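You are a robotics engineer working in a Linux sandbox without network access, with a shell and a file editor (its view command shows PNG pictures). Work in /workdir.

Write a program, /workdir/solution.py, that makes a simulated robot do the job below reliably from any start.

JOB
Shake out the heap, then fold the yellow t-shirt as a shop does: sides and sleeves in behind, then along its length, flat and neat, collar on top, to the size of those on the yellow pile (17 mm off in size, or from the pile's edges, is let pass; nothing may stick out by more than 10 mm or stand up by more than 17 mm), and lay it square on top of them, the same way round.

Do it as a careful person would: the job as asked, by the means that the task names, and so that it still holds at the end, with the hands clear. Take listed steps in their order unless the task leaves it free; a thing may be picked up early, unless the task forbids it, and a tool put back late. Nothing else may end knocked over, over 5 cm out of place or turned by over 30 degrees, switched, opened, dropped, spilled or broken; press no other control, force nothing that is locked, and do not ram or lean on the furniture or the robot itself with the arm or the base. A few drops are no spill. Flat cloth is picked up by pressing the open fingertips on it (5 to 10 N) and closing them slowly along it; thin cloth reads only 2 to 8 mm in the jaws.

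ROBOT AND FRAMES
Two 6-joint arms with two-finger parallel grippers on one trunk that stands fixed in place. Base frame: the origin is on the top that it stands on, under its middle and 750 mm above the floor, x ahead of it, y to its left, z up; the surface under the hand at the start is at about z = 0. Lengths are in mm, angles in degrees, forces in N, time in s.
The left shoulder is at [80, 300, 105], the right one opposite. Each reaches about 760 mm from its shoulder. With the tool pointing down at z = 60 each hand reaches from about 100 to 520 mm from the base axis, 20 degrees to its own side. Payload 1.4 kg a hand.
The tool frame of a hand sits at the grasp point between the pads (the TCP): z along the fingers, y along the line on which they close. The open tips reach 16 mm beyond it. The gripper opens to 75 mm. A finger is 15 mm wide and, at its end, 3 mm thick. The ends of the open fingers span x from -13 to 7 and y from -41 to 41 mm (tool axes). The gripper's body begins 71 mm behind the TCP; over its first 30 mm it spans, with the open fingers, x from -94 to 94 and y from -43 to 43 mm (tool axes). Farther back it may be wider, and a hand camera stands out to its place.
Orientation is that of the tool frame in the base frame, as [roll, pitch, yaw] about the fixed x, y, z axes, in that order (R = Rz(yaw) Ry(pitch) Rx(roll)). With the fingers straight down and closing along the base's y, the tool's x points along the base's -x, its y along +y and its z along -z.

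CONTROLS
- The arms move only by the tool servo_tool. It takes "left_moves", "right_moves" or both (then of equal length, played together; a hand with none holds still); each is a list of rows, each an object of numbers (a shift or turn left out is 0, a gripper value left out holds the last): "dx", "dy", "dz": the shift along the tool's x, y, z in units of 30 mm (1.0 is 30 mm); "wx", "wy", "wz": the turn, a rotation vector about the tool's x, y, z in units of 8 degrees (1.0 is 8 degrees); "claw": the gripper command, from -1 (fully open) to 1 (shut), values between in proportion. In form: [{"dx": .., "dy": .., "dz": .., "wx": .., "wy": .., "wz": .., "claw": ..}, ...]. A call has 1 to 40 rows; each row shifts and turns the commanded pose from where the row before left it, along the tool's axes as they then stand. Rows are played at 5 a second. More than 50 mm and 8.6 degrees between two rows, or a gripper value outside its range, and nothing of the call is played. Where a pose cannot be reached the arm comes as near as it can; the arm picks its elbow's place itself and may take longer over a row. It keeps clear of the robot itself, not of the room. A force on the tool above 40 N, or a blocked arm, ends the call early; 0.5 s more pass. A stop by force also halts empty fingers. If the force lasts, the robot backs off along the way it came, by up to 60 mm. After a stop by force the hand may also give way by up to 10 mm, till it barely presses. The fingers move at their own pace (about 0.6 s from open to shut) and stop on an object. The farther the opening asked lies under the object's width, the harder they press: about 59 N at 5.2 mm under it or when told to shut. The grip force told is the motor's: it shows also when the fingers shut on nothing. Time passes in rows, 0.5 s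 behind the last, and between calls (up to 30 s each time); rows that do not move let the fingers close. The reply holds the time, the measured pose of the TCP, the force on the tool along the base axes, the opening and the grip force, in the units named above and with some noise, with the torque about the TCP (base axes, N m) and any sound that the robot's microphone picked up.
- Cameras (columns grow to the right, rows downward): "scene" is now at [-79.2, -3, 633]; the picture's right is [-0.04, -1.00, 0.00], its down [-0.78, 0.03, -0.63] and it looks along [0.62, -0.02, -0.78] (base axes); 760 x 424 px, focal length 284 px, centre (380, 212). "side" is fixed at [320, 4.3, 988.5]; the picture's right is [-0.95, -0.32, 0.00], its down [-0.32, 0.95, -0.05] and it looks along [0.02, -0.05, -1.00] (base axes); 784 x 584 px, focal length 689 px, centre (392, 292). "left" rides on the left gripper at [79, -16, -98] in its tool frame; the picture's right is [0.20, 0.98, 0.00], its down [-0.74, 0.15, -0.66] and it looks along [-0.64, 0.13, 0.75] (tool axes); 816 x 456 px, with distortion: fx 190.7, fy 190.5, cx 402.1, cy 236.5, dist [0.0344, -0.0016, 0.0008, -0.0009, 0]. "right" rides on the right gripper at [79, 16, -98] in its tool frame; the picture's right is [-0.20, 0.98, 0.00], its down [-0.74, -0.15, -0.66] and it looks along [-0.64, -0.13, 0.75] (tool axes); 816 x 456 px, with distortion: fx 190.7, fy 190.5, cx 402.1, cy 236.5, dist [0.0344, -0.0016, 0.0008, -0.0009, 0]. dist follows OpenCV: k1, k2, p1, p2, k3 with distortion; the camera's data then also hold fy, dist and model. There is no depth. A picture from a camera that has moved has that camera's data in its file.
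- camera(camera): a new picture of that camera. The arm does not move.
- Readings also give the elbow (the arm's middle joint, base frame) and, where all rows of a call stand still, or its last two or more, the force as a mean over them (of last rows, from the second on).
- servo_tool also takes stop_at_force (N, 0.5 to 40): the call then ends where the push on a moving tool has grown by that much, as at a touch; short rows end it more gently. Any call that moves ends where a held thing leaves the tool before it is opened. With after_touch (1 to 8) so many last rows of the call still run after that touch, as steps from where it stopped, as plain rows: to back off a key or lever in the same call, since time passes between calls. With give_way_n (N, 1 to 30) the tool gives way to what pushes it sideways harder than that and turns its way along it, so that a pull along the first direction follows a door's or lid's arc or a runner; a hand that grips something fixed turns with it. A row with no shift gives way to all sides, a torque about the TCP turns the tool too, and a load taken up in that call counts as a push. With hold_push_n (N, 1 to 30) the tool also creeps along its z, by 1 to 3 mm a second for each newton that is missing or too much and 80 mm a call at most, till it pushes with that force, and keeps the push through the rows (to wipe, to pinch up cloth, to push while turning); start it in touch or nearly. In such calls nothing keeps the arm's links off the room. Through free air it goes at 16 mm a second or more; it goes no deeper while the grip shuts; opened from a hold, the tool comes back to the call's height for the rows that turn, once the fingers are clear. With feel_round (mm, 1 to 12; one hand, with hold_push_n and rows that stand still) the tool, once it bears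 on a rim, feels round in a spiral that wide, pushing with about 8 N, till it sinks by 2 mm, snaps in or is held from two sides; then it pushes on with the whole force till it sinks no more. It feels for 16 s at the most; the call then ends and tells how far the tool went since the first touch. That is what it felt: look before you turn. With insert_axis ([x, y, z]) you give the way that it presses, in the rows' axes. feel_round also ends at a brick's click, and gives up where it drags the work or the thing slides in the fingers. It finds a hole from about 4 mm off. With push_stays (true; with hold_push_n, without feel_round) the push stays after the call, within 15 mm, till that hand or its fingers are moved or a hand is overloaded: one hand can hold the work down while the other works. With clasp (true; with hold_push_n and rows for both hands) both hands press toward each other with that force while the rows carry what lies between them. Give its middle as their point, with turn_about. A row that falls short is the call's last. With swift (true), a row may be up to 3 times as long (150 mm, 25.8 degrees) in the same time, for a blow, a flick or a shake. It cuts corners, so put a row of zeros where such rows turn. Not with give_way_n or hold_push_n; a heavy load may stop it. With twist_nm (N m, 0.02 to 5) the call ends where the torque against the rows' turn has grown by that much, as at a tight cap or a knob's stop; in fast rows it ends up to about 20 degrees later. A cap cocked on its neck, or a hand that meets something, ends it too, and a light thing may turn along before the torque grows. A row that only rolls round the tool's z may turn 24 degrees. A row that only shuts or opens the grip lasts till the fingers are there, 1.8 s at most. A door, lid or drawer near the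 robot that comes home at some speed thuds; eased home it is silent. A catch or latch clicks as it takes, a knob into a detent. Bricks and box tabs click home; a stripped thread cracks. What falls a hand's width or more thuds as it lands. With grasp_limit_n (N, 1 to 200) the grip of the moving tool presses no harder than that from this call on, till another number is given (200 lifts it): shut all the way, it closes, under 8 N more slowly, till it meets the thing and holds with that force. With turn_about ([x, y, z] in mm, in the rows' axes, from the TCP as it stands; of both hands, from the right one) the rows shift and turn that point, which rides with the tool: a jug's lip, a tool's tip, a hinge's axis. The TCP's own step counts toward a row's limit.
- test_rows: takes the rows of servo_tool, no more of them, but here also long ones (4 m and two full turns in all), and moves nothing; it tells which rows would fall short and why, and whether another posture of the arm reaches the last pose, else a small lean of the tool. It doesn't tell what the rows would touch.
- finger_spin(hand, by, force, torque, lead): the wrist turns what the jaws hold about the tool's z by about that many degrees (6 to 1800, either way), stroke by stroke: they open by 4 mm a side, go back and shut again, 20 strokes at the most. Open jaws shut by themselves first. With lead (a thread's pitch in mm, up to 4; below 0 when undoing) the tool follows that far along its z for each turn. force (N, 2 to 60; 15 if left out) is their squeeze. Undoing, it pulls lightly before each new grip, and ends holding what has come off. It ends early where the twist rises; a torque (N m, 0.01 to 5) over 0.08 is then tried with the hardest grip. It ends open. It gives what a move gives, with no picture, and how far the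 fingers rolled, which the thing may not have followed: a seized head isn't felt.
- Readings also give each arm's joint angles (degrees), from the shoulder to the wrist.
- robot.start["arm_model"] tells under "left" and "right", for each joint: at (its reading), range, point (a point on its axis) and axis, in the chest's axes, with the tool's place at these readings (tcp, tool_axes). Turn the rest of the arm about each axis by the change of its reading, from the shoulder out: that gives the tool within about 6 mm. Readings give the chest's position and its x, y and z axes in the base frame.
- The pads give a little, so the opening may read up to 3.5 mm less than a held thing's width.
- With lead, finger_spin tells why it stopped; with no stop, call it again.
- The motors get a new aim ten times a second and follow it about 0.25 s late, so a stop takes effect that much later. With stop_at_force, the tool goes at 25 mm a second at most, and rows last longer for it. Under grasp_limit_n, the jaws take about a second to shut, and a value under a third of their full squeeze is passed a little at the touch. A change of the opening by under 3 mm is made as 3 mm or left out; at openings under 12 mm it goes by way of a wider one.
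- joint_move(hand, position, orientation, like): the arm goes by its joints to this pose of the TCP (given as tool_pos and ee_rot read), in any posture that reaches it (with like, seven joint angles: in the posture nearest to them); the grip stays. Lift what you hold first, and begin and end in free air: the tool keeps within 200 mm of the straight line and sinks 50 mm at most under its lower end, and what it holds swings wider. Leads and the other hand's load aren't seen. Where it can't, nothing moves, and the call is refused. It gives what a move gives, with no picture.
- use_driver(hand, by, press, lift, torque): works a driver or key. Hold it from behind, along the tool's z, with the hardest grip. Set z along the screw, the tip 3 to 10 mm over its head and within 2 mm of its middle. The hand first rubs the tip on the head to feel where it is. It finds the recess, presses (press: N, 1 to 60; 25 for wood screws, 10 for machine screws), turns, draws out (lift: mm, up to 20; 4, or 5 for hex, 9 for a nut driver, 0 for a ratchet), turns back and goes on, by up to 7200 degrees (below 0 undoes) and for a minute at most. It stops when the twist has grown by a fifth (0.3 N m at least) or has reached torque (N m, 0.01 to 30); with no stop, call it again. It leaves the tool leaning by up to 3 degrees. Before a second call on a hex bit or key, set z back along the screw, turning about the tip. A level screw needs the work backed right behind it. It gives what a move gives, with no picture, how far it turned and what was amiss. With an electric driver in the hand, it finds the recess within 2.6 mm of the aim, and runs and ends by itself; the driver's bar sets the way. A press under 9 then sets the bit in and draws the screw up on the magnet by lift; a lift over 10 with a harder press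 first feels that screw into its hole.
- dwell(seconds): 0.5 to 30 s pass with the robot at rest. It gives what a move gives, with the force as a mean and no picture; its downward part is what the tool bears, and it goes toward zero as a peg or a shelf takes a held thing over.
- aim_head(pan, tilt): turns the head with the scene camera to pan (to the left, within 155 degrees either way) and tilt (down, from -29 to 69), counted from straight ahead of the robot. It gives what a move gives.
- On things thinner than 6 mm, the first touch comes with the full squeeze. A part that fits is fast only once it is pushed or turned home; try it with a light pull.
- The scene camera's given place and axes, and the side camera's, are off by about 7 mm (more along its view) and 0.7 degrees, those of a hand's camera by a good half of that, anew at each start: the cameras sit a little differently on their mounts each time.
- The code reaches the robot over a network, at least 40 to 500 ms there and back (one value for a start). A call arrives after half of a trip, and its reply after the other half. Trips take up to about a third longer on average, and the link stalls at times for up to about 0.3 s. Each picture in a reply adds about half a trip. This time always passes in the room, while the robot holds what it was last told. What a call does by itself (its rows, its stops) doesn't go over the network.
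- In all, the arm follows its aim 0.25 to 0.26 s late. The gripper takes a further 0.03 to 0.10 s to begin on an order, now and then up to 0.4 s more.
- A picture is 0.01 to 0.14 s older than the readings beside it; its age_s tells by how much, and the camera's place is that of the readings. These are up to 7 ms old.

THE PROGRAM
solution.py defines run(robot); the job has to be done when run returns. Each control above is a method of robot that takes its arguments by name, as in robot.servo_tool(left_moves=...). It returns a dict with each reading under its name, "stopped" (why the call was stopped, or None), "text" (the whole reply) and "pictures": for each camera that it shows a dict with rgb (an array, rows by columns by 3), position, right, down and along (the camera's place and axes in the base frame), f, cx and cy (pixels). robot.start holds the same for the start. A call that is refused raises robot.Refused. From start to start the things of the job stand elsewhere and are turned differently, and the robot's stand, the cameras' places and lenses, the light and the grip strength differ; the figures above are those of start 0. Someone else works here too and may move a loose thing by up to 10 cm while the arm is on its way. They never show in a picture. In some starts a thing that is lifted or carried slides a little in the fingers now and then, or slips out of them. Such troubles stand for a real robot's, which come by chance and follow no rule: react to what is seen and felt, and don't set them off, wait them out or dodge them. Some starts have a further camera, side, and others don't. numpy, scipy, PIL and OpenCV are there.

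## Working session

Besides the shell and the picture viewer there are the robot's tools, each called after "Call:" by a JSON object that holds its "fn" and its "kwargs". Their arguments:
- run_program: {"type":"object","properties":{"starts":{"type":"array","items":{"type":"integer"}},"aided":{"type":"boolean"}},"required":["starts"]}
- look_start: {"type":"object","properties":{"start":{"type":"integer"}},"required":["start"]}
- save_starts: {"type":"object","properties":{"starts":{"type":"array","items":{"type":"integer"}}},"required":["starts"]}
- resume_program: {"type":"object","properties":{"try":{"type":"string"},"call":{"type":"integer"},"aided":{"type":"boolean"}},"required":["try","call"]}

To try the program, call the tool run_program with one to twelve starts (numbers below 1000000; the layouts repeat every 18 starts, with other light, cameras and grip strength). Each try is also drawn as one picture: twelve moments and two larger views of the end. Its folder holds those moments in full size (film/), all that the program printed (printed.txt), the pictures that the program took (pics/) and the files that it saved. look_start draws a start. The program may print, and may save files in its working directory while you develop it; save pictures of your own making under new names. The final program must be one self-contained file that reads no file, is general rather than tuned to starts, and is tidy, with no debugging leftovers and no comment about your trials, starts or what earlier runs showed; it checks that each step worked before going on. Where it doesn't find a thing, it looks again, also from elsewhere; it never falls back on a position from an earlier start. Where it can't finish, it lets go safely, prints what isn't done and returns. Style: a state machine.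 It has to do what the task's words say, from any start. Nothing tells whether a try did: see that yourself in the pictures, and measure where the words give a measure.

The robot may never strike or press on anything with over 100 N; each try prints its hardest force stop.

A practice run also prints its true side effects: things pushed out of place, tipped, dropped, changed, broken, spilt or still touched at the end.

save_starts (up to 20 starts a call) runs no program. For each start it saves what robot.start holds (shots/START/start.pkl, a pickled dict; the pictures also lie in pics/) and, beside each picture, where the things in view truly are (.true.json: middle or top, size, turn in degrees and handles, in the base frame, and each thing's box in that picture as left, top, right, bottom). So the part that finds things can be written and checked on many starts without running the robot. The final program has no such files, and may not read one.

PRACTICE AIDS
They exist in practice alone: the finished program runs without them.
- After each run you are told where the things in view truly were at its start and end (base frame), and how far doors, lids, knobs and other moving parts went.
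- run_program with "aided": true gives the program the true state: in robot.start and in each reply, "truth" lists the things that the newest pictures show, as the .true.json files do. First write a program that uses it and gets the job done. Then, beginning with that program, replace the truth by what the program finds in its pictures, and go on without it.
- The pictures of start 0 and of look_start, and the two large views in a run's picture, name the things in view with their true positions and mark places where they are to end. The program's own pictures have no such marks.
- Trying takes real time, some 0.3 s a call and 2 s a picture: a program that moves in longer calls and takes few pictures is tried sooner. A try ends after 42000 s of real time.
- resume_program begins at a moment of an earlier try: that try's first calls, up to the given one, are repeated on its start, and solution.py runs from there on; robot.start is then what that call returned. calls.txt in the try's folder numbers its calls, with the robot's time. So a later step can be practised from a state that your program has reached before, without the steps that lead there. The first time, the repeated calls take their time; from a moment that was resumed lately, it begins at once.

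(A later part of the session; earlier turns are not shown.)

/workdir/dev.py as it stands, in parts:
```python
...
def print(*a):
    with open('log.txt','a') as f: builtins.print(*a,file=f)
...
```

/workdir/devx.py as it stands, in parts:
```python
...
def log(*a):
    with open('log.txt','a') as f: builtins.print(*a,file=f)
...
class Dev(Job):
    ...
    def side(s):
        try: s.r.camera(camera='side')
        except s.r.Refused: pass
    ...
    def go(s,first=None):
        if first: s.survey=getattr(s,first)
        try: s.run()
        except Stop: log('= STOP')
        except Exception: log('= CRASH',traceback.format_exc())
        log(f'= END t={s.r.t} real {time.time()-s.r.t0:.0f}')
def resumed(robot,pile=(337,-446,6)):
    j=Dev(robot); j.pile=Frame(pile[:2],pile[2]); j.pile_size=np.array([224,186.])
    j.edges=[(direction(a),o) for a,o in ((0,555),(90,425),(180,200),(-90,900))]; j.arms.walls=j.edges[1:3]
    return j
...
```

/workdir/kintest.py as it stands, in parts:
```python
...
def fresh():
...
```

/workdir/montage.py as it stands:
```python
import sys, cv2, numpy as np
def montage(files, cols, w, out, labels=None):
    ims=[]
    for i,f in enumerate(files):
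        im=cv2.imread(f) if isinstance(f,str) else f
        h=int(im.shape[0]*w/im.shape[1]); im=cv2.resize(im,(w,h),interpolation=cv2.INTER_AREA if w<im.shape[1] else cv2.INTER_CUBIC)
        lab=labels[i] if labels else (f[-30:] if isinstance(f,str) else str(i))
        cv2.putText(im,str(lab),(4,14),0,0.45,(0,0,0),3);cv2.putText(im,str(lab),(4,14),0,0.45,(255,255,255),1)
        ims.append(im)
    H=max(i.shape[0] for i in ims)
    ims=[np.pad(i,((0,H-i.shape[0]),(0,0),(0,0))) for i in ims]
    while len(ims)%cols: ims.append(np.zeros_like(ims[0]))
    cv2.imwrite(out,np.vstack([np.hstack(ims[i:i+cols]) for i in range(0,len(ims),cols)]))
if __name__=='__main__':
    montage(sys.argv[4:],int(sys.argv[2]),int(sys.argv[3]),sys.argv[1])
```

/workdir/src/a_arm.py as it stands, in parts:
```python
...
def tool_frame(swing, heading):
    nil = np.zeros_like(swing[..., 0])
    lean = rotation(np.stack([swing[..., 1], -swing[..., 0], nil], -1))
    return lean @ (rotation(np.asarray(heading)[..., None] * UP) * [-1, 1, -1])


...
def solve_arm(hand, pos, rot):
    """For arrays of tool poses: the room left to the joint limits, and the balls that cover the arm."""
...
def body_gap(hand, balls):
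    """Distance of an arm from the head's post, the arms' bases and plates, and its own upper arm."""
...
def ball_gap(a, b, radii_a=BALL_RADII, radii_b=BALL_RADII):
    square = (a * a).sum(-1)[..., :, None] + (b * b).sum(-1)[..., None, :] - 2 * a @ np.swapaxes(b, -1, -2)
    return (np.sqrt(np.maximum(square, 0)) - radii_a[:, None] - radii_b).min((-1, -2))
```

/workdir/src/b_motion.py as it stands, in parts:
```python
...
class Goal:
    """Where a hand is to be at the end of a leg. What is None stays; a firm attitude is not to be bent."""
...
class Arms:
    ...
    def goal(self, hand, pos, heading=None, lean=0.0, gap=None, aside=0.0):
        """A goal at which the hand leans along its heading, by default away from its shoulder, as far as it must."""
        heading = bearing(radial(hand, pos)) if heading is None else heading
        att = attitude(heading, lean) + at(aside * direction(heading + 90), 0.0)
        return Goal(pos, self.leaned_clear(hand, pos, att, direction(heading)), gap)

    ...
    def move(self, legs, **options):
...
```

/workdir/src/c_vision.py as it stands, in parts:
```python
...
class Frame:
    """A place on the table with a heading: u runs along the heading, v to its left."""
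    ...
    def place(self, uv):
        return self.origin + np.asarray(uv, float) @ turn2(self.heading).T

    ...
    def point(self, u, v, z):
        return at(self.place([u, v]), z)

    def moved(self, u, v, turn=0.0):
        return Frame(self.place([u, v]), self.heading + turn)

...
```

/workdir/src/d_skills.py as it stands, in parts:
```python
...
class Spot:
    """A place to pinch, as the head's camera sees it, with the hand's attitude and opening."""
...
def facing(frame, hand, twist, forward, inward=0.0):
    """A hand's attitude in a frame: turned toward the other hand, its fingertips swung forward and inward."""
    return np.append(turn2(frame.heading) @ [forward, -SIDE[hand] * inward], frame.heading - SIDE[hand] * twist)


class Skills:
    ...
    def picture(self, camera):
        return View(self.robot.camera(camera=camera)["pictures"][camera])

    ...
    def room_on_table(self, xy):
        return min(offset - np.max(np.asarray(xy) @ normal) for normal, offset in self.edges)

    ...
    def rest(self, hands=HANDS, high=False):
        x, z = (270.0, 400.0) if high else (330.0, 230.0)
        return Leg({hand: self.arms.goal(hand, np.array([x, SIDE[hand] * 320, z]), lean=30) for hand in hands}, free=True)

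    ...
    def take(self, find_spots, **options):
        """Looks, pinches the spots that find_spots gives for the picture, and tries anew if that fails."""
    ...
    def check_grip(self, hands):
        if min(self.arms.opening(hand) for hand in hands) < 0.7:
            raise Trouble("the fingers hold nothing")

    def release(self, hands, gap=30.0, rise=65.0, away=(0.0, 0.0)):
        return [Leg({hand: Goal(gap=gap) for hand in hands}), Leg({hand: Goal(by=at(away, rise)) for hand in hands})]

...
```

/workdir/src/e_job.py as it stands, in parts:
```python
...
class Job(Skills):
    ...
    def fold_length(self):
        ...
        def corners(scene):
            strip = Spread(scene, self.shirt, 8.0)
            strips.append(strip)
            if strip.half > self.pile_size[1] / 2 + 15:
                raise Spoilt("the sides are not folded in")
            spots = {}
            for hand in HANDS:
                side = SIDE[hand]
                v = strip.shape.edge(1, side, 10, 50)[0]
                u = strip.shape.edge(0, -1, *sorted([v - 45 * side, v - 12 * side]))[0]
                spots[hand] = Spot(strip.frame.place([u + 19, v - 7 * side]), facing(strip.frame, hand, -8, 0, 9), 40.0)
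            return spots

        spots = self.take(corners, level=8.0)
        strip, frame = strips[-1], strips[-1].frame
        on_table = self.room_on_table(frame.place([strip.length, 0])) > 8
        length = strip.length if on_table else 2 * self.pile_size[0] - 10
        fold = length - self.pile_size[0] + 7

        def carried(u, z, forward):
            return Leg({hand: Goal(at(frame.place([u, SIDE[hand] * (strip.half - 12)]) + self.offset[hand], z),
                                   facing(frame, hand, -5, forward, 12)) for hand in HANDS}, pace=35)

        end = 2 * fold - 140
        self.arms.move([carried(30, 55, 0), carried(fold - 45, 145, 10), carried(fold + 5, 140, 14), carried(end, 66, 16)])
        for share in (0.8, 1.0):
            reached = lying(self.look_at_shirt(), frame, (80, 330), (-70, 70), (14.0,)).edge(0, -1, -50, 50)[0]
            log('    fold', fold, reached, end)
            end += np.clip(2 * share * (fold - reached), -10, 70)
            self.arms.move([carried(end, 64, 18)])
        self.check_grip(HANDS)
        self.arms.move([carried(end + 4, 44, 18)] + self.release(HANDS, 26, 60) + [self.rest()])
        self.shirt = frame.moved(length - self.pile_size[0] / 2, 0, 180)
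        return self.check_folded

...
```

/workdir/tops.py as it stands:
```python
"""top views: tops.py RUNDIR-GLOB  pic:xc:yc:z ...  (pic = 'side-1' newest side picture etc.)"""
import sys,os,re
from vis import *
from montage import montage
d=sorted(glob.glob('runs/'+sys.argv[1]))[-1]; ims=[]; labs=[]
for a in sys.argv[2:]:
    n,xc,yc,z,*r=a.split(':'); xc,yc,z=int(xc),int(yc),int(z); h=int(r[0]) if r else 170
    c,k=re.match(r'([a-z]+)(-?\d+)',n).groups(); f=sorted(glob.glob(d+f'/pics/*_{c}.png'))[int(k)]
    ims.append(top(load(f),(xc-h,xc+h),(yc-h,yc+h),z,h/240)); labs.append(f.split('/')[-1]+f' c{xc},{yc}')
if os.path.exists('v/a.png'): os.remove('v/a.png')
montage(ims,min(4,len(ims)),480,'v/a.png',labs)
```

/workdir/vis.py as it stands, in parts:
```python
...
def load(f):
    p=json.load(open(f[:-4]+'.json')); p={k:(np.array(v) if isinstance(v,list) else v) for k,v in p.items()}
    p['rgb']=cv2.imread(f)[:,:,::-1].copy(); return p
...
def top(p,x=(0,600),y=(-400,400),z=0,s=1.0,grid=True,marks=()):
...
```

Call:
{"fn": "resume_program", "kwargs": {"try": "033_start26", "call": 68, "aided": true}}

```text
start 26: the program ran to its end; ended at 216 s after 46 calls; force stops 0; side effects: rs tray was pushed out of place; picture: runs/034_start26/film.png
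truly, at the start (base frame, mm): yellow t-shirt middle [366.0, -66.0, 33.0], its own corners (two of the hem, then the upper outer ends) [[378.0, -44.0, 1.0], [378.0, -96.0, 2.0], [414.0, -143.0, 1.0], [309.0, -27.0, 1.0]], the middle of its top edge [373.0, -91.0, 69.0], 18% lying open; folded yellow t-shirt middle [338.0, -446.0, 35.0], turned 96.0 degrees; folded yellow t-shirt middle [334.0, -445.0, 14.0], turned 95.0 degrees; stock tray middle [337.0, -443.0, 11.0], turned 96.0 degrees
truly, at the end (base frame, mm): yellow t-shirt middle [405.0, -228.0, 59.0], its own corners (two of the hem, then the upper outer ends) [[340.0, -294.0, 48.0], [351.0, -139.0, 49.0], [367.0, -255.0, 67.0], [360.0, -202.0, 50.0]], the middle of its top edge [276.0, -228.0, 34.0], 31% lying open; folded yellow t-shirt middle [398.0, -225.0, 35.0], turned 92.0 degrees; folded yellow t-shirt middle [395.0, -220.0, 14.0], turned 90.0 degrees; stock tray middle [397.0, -222.0, 11.0], turned 91.0 degrees
```

```bash
cd /workdir && cut -c1-230 runs/034_start26/log.txt | grep -v 'aim_head' | sed -n '6,20p;30,60p'; python3 tops.py '034*' side-2:450:0:20 side-1:400:-220:60 scene-1:400:-220:60
```

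```text
    match left [149, 77] offset [-16, 3]
 #6 [5s t=] camera right 
    match right [152, -90] offset [-10, 2]
 #7 [68s t=148.0]    | l5 [138,60,23] e[6,-20,22] a[0,-9,11] F[-1,4,16] g3.8/56 | r5 [142,-76,21] e[1,12,20] a[0,9,-5] F[1,-3,15] g3.2/13
 #8 [91s t=151.2]    | l13 [415,89,66] e[2,-4,0] a[17,-11,8] F[-4,1,-1] g3.5/57 | r13 [425,-67,69] e[-3,0,3] a[15,13,-2] F[-5,-2,-1] g2.9/10
 #9 [92s t=] camera scene  [[402,-32,55],[414,77,47],[450,-9,11],[459,47,28]] n[556,22,2] open 0.29 top 71.0
    fold 221.0 198.84615384615384 302.0
 #10 [102s t=152.4]    | l2 [450,91,65] e[2,-3,1] a[19,-11,8] F[-1,0,1] g3.5/56 | r2 [460,-64,68] e[-3,2,4] a[17,13,-2] F[-3,-1,-1] g2.9/10
 #11 [103s t=] camera scene  [[439,-27,57],[449,79,47],[463,-9,10],[485,46,23]] n[567,15,0] open 0.28 top 72.0
    fold 221.0 216.23076923076923 337.44615384615383
 #12 [111s t=153.4]    | l1 [460,91,66] e[3,-4,2] a[19,-11,8] F[-3,1,-1] g3.5/56 | r1 [470,-63,68] e[-3,2,4] a[17,13,-2] F[-4,-2,-2] g2.9/10
 #13 [125s t=156.4]    | l11 [335,318,230] e[5,-2,0] a[30,2,4] F[4,0,3] g25.6/0 | r11 [330,-318,231] e[0,2,1] a[30,-2,-4] F[1,1,0] g25.9/0
= check_folded t=156.4 #13
 #14 [125s t=] camera side  [[484,-26,60],[469,68,50],[469,-8,8],[492,51,18]] n[573,13,-5] open 0.28 top 60.0
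 #15 [126s t=] camera scene  [[484,-26,60],[469,68,50],[469,-8,8],[492,51,18]] n[573,13,-5] open 0.28 top 60.0
= fetch_tray t=170.8 #24
 #25 [138s t=173.1]    | l7 [273,320,401] e[3,0,1] a[57,5,5] F[0,0,1] g25.6/0 | r7 [266,-320,403] e[-4,0,3] a[57,-5,-5] F[0,-2,0] g16.3/0
 #27 [139s t=] camera scene  [[484,-26,60],[469,68,50],[469,-8,8],[492,51,18]] n[573,13,-5] open 0.28 top 60.0
= stack t=174.4 #27
 #28 [139s t=175.5]    | l1 [273,320,400] e[3,0,0] a[57,5,5] F[0,0,1] g25.6/0 | r1 [266,-320,403] e[-4,0,3] a[57,-5,-5] F[0,-1,-1] g16.3/0
 #30 [140s t=] camera scene  [[484,-26,60],[469,68,50],[469,-8,8],[492,51,18]] n[573,13,-5] open 0.28 top 60.0
 #31 [142s t=180.3]    | l14 [480,-151,101] e[4,-3,0] a[14,-45,-87] F[3,-4,0] g41.6/0 | r14 [489,-303,107] e[-2,4,6] a[4,23,93] F[-6,0,-2] g40.3/0
 #32 [143s t=] camera left 
    match left [492, -151] offset [-14, 27]
 #33 [144s t=] camera right 
    match right [501, -309] offset [-7, -4]
 #34 [145s t=184.1]    | l14 [331,320,231] e[1,0,1] a[30,2,4] F[3,0,4] g41.6/0 | r14 [328,-319,234] e[-2,1,4] a[30,-2,-4] F[1,0,1] g40.3/0
 #36 [147s t=] camera scene  [[484,-26,60],[469,68,50],[469,-8,8],[492,51,18]] n[573,13,-5] open 0.28 top 60.0
 #37 [148s t=189.4]    | l14 [370,130,62] e[5,1,0] a[-3,-32,-95] F[3,-1,0] g41.6/0 | r14 [356,-60,64] e[-1,0,2] a[2,23,85] F[-3,-1,0] g40.3/0
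 #38 [149s t=] camera left 
    match left [379, 102] offset [-6, 14]
 #39 [150s t=] camera right 
    match right [365, -56] offset [-2, 0]
 #40 [215s t=197.5]    | l7 [394,107,21] e[21,-8,20] a[-3,-32,-95] F[-1,1,8] g5.8/40 | r7 [376,-47,22] e[14,8,21] a[2,23,85] F[0,0,6] g6.7/24
 #41 [253s t=202.3]    | l21 [271,-142,316] e[-2,-6,-4] a[51,-32,-87] F[0,6,-6] g5.8/39 | r21 [282,-319,319] e[-6,5,-1] a[47,26,93] F[1,4,-4] g6.4/21
 #42 [286s t=205.8]    | l14 [468,-132,86] e[3,-7,10] a[9,-39,-87] F[6,-6,2] g5.8/38 | r14 [476,-310,82] e[-4,4,6] a[-1,23,93] F[-6,1,-1] g6.1/20
 #43 [329s t=214.6]    | l16 [270,320,400] e[0,0,0] a[57,5,5] F[0,0,-1] g29.4/0 | r16 [267,-321,402] e[-3,-1,2] a[57,-5,-5] F[0,1,3] g30.1/0
= check_stack t=214.6 #43
 #44 [330s t=] camera side  [[340,-294,48],[351,-139,49],[367,-255,67],[360,-202,50]] n[276,-228,34] open 0.31 top 87.0
 #46 [332s t=] camera scene  [[340,-294,48],[351,-139,49],[367,-255,67],[360,-202,50]] n[276,-228,34] open 0.31 top 87.0
= return_tray t=216.2 #46
= STOP
= END t=216.2 real 332
```

View /workdir/v/a.png

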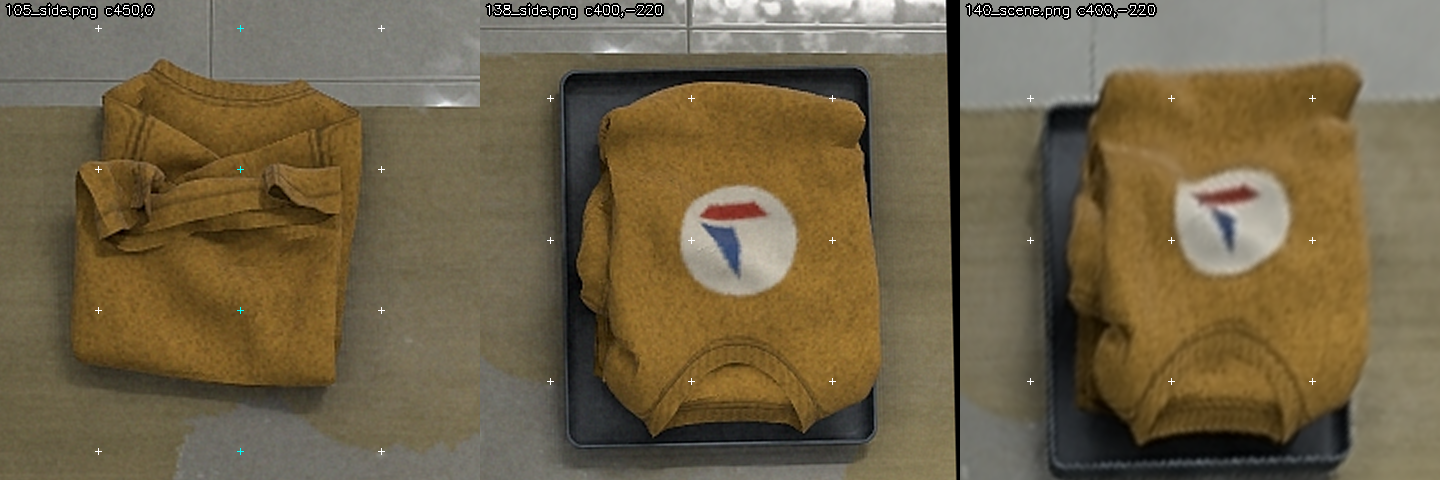

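```bash
cd /workdir && tail -4 runs/034_start26/calls.txt; cat > solution.py <<'E'
exec(open('/workdir/devx.py').read())
@guarded
def run(robot):
    j=resumed(robot,(400,-230,2)); a=j.arms; fr=j.pile
    def low_view():
        for pos,hd in (((400,-20,110),-90),):
            a.move([Leg({'left':a.goal('left',np.array(pos,float),hd,lean=45,gap=75.)},free=True)]); j.picture('left')
    low_view()
    a.move([j.rest()])
    def pat(hand,u,v,z):
        g=a.goal(hand,fr.point(u,v,z),heading=0.,lean=5,gap=24.)
        up=Goal(g.pos+55*UP,g.att,24.)
        a.move([Leg({hand:up},free=True),Leg({hand:g},pace=20),Leg({hand:Goal()}),Leg({hand:up})]); j.side()
    for v in (-70,-25,25,70): pat('right',88,v,60)
    a.move([j.rest()]); j.side()
    for v in (-70,-25,25,70): pat('right',78,v,54)
    a.move([j.rest()]); j.side()
    low_view()
E
```

```text
111 214.6 s servo_tool
112 214.7 s camera
113 216.2 s aim_head
114 216.3 s camera
```

Call:
{"fn": "resume_program", "kwargs": {"try": "034_start26", "call": 114, "aided": true}}

```text
start 26: the program ran to its end; ended at 250 s after 25 calls; force stops 0; side effects: rs tray was pushed out of place; picture: runs/035_start26/film.png
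truly, at the start (base frame, mm): yellow t-shirt middle [366.0, -66.0, 33.0], its own corners (two of the hem, then the upper outer ends) [[378.0, -44.0, 1.0], [378.0, -96.0, 2.0], [414.0, -143.0, 1.0], [309.0, -27.0, 1.0]], the middle of its top edge [373.0, -91.0, 69.0], 18% lying open; folded yellow t-shirt middle [338.0, -446.0, 35.0], turned 96.0 degrees; folded yellow t-shirt middle [334.0, -445.0, 14.0], turned 95.0 degrees; stock tray middle [337.0, -443.0, 11.0], turned 96.0 degrees
truly, at the end (base frame, mm): yellow t-shirt middle [407.0, -228.0, 58.0], its own corners (two of the hem, then the upper outer ends) [[341.0, -294.0, 48.0], [352.0, -139.0, 49.0], [368.0, -255.0, 67.0], [361.0, -202.0, 50.0]], the middle of its top edge [277.0, -228.0, 35.0], 32% lying open; folded yellow t-shirt middle [398.0, -225.0, 35.0], turned 92.0 degrees; folded yellow t-shirt middle [395.0, -220.0, 14.0], turned 90.0 degrees; stock tray middle [397.0, -222.0, 11.0], turned 91.0 degrees
```

```bash
cd /workdir && cut -c1-170 runs/035_start26/log.txt | sed 's/\[\[.*\]\]//'; python3 - <<'E'
import glob,os,cv2
from montage import montage
from vis import *
fs=sorted(glob.glob('runs/035_start26/pics/*_left.png'))[-2:]
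ims=[cv2.imread(f)[60:400,200:620] for f in fs]+[top(load(sorted(glob.glob('runs/035_start26/pics/*_side.png'))[-1]),(250,550),(-400,-50),60,0.7)]
os.remove('v/a.png'); montage(ims,3,600,'v/a.png')
E
```

```text
 #1 [2s t=219.8]    | l13 [401,-21,113] e[1,-1,3] a[0,-45,-90] F[-6,4,-2] g74.9/0
 #2 [3s t=] camera left 
 #3 [5s t=223.0]    | l12 [331,319,228] e[1,-1,-2] a[30,2,4] F[-2,-2,-3] g74.9/0 | r12 [331,-320,231] e[1,0,1] a[30,-2,-4] F[-3,0,-4] g74.9/0
 #4 [17s t=225.8]    | r11 [492,-296,112] e[1,1,-4] a[10,0,0] F[6,0,2] g24.0/0
 #5 [19s t=] camera side   n[276,-228,34] open 0.31 top 86.0
 #6 [28s t=228.0]    | r7 [489,-251,111] e[0,1,-4] a[10,1,0] F[-3,0,-2] g24.0/0
 #7 [29s t=] camera side   n[276,-228,34] open 0.31 top 85.0
 #8 [41s t=230.4]    | r8 [488,-200,113] e[0,2,-2] a[10,1,0] F[8,2,3] g24.0/0
 #9 [42s t=] camera side   n[277,-228,35] open 0.31 top 84.0
 #10 [55s t=232.6]    | r7 [487,-157,113] e[1,0,-2] a[12,2,0] F[-1,0,-2] g24.0/0
 #11 [55s t=] camera side   n[277,-228,35] open 0.31 top 83.0
 #12 [57s t=234.6]    | l6 [331,319,229] e[1,-1,-1] a[30,2,4] F[1,0,1] g74.9/0 | r6 [331,-322,231] e[1,-2,1] a[30,-2,-4] F[0,2,-1] g24.0/0
 #13 [57s t=] camera side   n[277,-228,35] open 0.31 top 83.0
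 #14 [72s t=237.7]    | r11 [481,-297,106] e[1,0,-3] a[7,0,0] F[8,0,2] g24.0/0
 #15 [72s t=] camera side   n[277,-228,35] open 0.31 top 82.0
 #16 [83s t=239.8]    | r7 [478,-252,106] e[-1,0,-3] a[7,0,0] F[3,-1,0] g24.0/0
 #17 [84s t=] camera side   n[277,-228,35] open 0.31 top 82.0
 #18 [96s t=242.2]    | r8 [477,-202,108] e[0,1,-1] a[7,1,0] F[6,2,3] g24.0/0
 #19 [97s t=] camera side   n[277,-228,35] open 0.31 top 82.0
 #20 [110s t=244.4]    | r7 [476,-157,105] e[1,0,-4] a[10,2,0] F[0,0,-2] g24.0/0
 #21 [111s t=] camera side   n[277,-228,35] open 0.32 top 82.0
 #22 [113s t=246.4]    | l6 [331,319,228] e[1,-1,-2] a[30,2,4] F[0,0,0] g74.9/0 | r6 [331,-321,232] e[1,-1,2] a[30,-2,-4] F[3,1,3] g24.0/0
 #23 [113s t=] camera side   n[277,-228,35] open 0.32 top 82.0
 #24 [115s t=249.6]    | l12 [396,-21,112] e[-4,-1,2] a[0,-45,-90] F[-1,2,1] g74.9/0
 #25 [116s t=] camera left 
```

View /workdir/v/a.png

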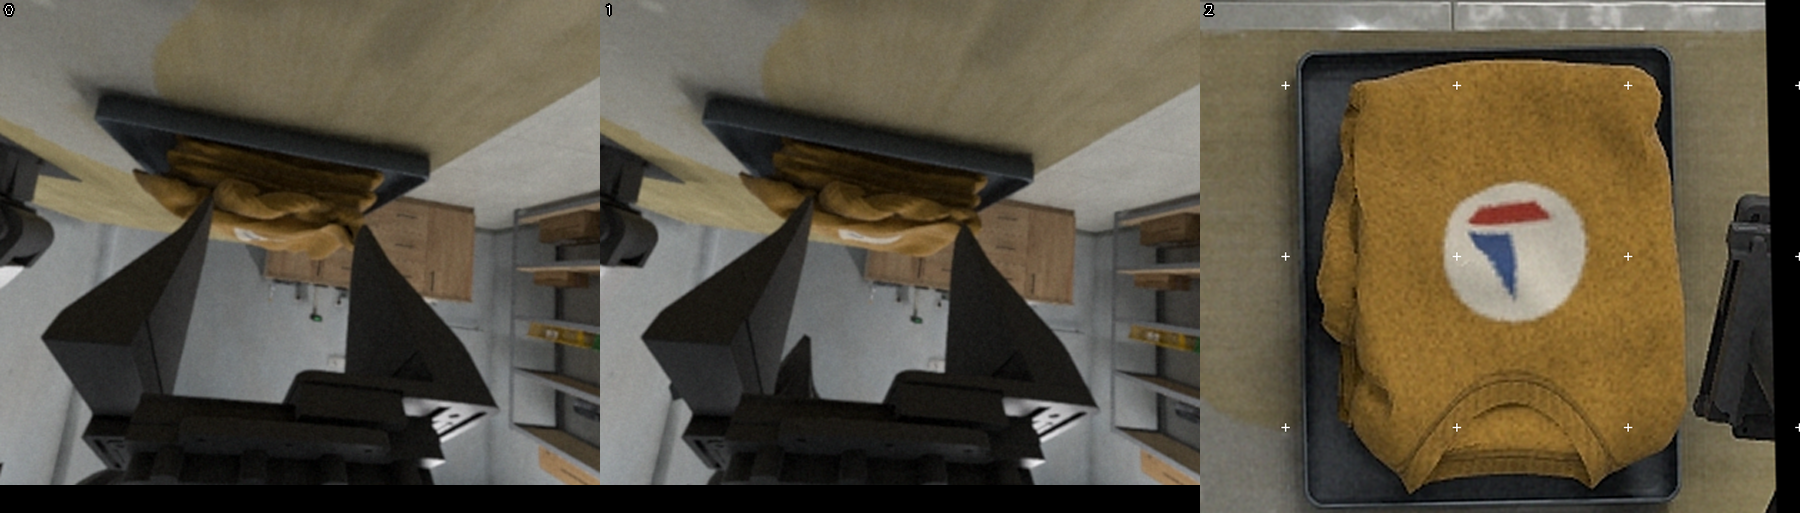

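```bash
cd /workdir && cat > /tmp/t4.py <<'E'
exec(open('/workdir/kintest.py').read())
j=fresh(); a=j.arms
def sym(p,att):
    sx,sy,hd=att
    p=np.array(p,float); o=solve_arm('right',p*[1,-1,1],tool_frame(np.array([sx,-sy],float),-hd))[1]
    sl,B=solve_arm('left',p,tool_frame(np.array([sx,sy],float),hd))
    v={'s':sl*18/7,'b':body_gap('left',B),'o':ball_gap(B,o)}; k=min(v,key=v.get)
    return f'{k}{v[k]:3.0f}' if v[k]<18 else '  . '
for p,H in (((125,80,14),(-185,-175,-165,-155)),((150,80,14),(-185,-175,-165,-155)),((175,78,70),(-170,-150,-130,-110)),((290,76,160),(-130,-110,-90,-70)),((420,76,110),(-90,-60,-30)),((500,76,40),(-60,-40,-20,0,15))):
  W=[(sx,sy) for sy in (-8,-14,-22,-32) for sx in (-10,0,10,20)]
  print(p,' blocks swing y -8,-14,-22,-32; cols swing x -10..20')
  for hd in H:
        print(f'{hd:4d}',''.join(' '+sym(p,(*w,hd))+(' |' if w[0]==20 else '') for w in W))
E
python3 /tmp/t4.py
```

```text
(125, 80, 14)  blocks swing y -8,-14,-22,-32; cols swing x -10..20
-185  o 13 b  4 b -2 b -6 | b 13 b  6 b  1 b -3 | b  1 b -4 b -8 b-10 | b-13 b-16 b-17 b-15 |
-175  o -2 o -5 b -8 b-13 | b 16 b  5 b -4 b-10 | b 12 b 10 b  3 b -4 | b  4 b  1 b -0 b  2 |
-165  o-17 o-20 o-22 o-23 | b 15 b  8 b -4 b-11 | b 11 b  9 b  2 b -7 | b  8 b  7 b  6 b  1 |
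-155  o-31 o-35 o-37 o-38 | o  6 o  3 o -0 b -5 | b 13 b 11 b  8 b -3 | b  9 b  8 b  8 b  4 |
(150, 80, 14)  blocks swing y -8,-14,-22,-32; cols swing x -10..20
-185  s  5 o 12 b  5 b -3 | s  2 b  6 b -3 b -9 | s -1 b -5 b-12 b-15 | b-11 b-17 b-21 b-20 |
-175  o  2 o -3 o -7 o -9 |   .    .  b 11 b  6 | b 16 b  8 b  3 b -0 | b  3 b -3 b -6 b -5 |
-165  o-13 o-18 o-22 o-24 |   .    .  o 15 o 11 |   .    .    .  b 14 |   .  b 13 b 10 b 11 |
-155  o-28 o-32 o-36 o-38 | o 10 o  6 o  1 o -3 |   .    .    .    .  |   .    .    .    .  |
(175, 78, 70)  blocks swing y -8,-14,-22,-32; cols swing x -10..20
-170  o -5 o-11 o-16 o-20 |   .    .    .  o 16 |   .    .    .    .  |   .    .    .    .  |
-150  o-34 o-39 o-44 o-47 | o  4 o -1 o -6 o-11 |   .    .    .    .  |   .    .    .    .  |
-130  o-57 o-62 o-66 o-69 | o-18 o-23 o-28 o-32 | o  6 o  5 o  4 o  2 |   .    .    .    .  |
-110  o-70 o-75 o-79 o-81 | o-32 o-36 o-40 o-44 | o  3 o  5 o  5 o  6 |   .    .    .    .  |
(290, 76, 160)  blocks swing y -8,-14,-22,-32; cols swing x -10..20
-130  o-38 o-44 o-49 o-53 | o-21 o-22 o-21 o-20 | o  2 o  1 o -0 o -2 |   .    .    .    .  |
-110  o-53 o-58 o-62 o-66 | o-21 o-22 o-22 o-26 | o -1 o  1 o  1 o  2 |   .    .    .    .  |
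 -90  o-56 o-61 o-65 o-68 | o-17 o-21 o-24 o-27 | o 17 o 15 o 12 o  8 |   .    .    .    .  |
 -70  o-48 o-52 o-56 o-59 | o-17 o-16 o-15 o-18 | o -7 o -8 o -9 o-11 |   .    .    .    .  |
(420, 76, 110)  blocks swing y -8,-14,-22,-32; cols swing x -10..20
 -90  o-37 o-40 o-43 o-45 | s-12 o -8 o-10 o-13 | s  8 o 15 o 12 o  8 |   .    .    .    .  |
 -60  s-53 o-25 o-27 o-28 | s-28 o-13 o-12 o-12 | o-11 o-11 o-11 o-12 |   .    .    .    .  |
 -30  s-52 o-21 o-22 o-23 | s-38 o-11 o -9 o -8 | s -6 o 12 o 15 o 18 | s 17   .    .    .  |
(500, 76, 40)  blocks swing y -8,-14,-22,-32; cols swing x -10..20
 -60  s-57 o-16 o-17 o-18 | s-45 o-13 o-12 o-12 | s-29 o-11 o-11 o-12 | s-14   .    .    .  |
 -40  s-63 s-20 o -8 o -8 | s-52 o-23 o-24 o-23 | s-37 o -1 o  1 o  2 | s-19   .    .    .  |
 -20  s-65 s-22 o -6 o -5 | s-53 s -9 o 10 o 12 | s-39 s  7   .    .  | s-21   .    .    .  |
   0  s-60 s-17   .    .  | s-49 s -6   .    .  | s-34 s 11   .    .  | s-18   .    .    .  |
  15  s-53 s-11   .    .  | s-42 s  2   .    .  | s-28 s 18   .    .  | s-13   .    .    .  |
```

```bash
cd /workdir && python3 - <<'E'
p='src/e_job.py'; s=open(p).read()
s=s.replace("Spot(strip.frame.place([u + 19, v - 7 * side]), facing(strip.frame, hand, -8, 0, 9), 40.0)","Spot(strip.frame.place([u + 17, v - 4 * side]), facing(strip.frame, hand, 172, -8, 14), 40.0)")
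a=s.index('        spots = self.take(corners'); b=s.index('        self.shirt = frame.moved(length')
s=s[:a]+'''        self.take(corners, level=8.0)
        strip, frame = strips[-1], strips[-1].frame
        overhangs = self.room_on_table(frame.place([strip.length, 0])) < -15
        length = 2 * self.pile_size[0] - 16 if overhangs else strip.length
        fold = length - self.pile_size[0] + 7
        end = 2 * fold - 42
        log('    fold', strip.length, length, fold, strip.half)

        def carried(u, z, twist, forward, inward):
            return Leg({hand: Goal(at(frame.place([u, SIDE[hand] * (strip.half - 16)]) + self.offset[hand], z),
                                   facing(frame, hand, twist, forward, inward)) for hand in HANDS}, pace=35)

        self.arms.move([carried(35, 60, 150, -5, 24), carried(fold - 70, 150, 105, 3, 32), carried(fold + 10, 182, 75, 8, 33),
                        carried(fold + 118, 128, 35, 14, 31), carried(end - 8, 64, 8, 18, 18), carried(end, 42, 0, 18, 14)])
        self.check_grip(HANDS)
        self.arms.move(self.release(HANDS, 26, 60) + [self.rest()])
'''+s[b:]
open(p,'w').write(s)
E
cat > solution.py <<'E'
exec(open('/workdir/devx.py').read())
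@guarded
def run(robot):
    j=resumed(robot); j.max_troubles=1; j.stop_at='return_tray'
    j.offset={'left':np.array([-18.,-3]),'right':np.array([-10.,2])}
    j.shirt=Frame((135,0),2.5); j.go('fold_length')
E
python3 dryx.py '033_start26/pics/090_scene.png,032_start26/pics/101_scene.png' 0 -v | grep -v '>>' | head -18
```

```text
= fold_length t=0 #0
 #1 [0s t=0] camera side 
 #2 [0s t=0] aim_head  
 #3 [0s t=0] camera scene 
 #4 [0s t=5.3]    | l24 [128,77,48] e[0,0,0] a[-9,-10,-169] F[0,0,0] g40.0/0 | r24 [141,-91,48] e[0,0,0] a[-9,14,175] F[0,0,0] g40.0/0
   STRAIN 0.58
      left 2 7 [128, 77, 30, -7, -14, -169] slack 27 body 23
      right 6 7 [141, -91, 1, -9, 14, 175] slack 14 body 9
 #5 [0s t=7.0]    | l6 [128,77,1] e[0,0,0] a[-7,-14,-169] F[0,0,0] g4/0 | r6 [141,-91,1] e[0,0,0] a[-9,14,175] F[0,0,0] g4/0
    fold 433.7857142857143 433.7857142857143 216.78571428571428 91.51984126984127
 #6 [0s t=12.7]    | l26 [502,87,42] e[0,0,0] a[19,-13,3] F[0,0,0] g4/0 | r26 [518,-59,42] e[0,0,0] a[17,15,3] F[0,0,0] g4/0
 #7 [0s t=15.4]    | l11 [330,320,230] e[0,0,0] a[30,2,4] F[0,0,0] g26.0/0 | r11 [330,-320,230] e[0,0,0] a[30,-2,-4] F[0,0,0] g26.0/0
= check_folded t=15.4 #7
 #8 [0s t=15.4] camera side 
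 #9 [0s t=15.4] camera scene 
= fetch_tray t=15.4 #9
 #10 [1s t=16.7]    | l4 [270,320,400] e[0,0,0] a[57,5,5] F[0,0,0] g26.0/0 | r4 [270,-320,400] e[0,0,0] a[57,-5,-5] F[0,0,0] g26.0/0
 #11 [1s t=16.7] aim_head  
```

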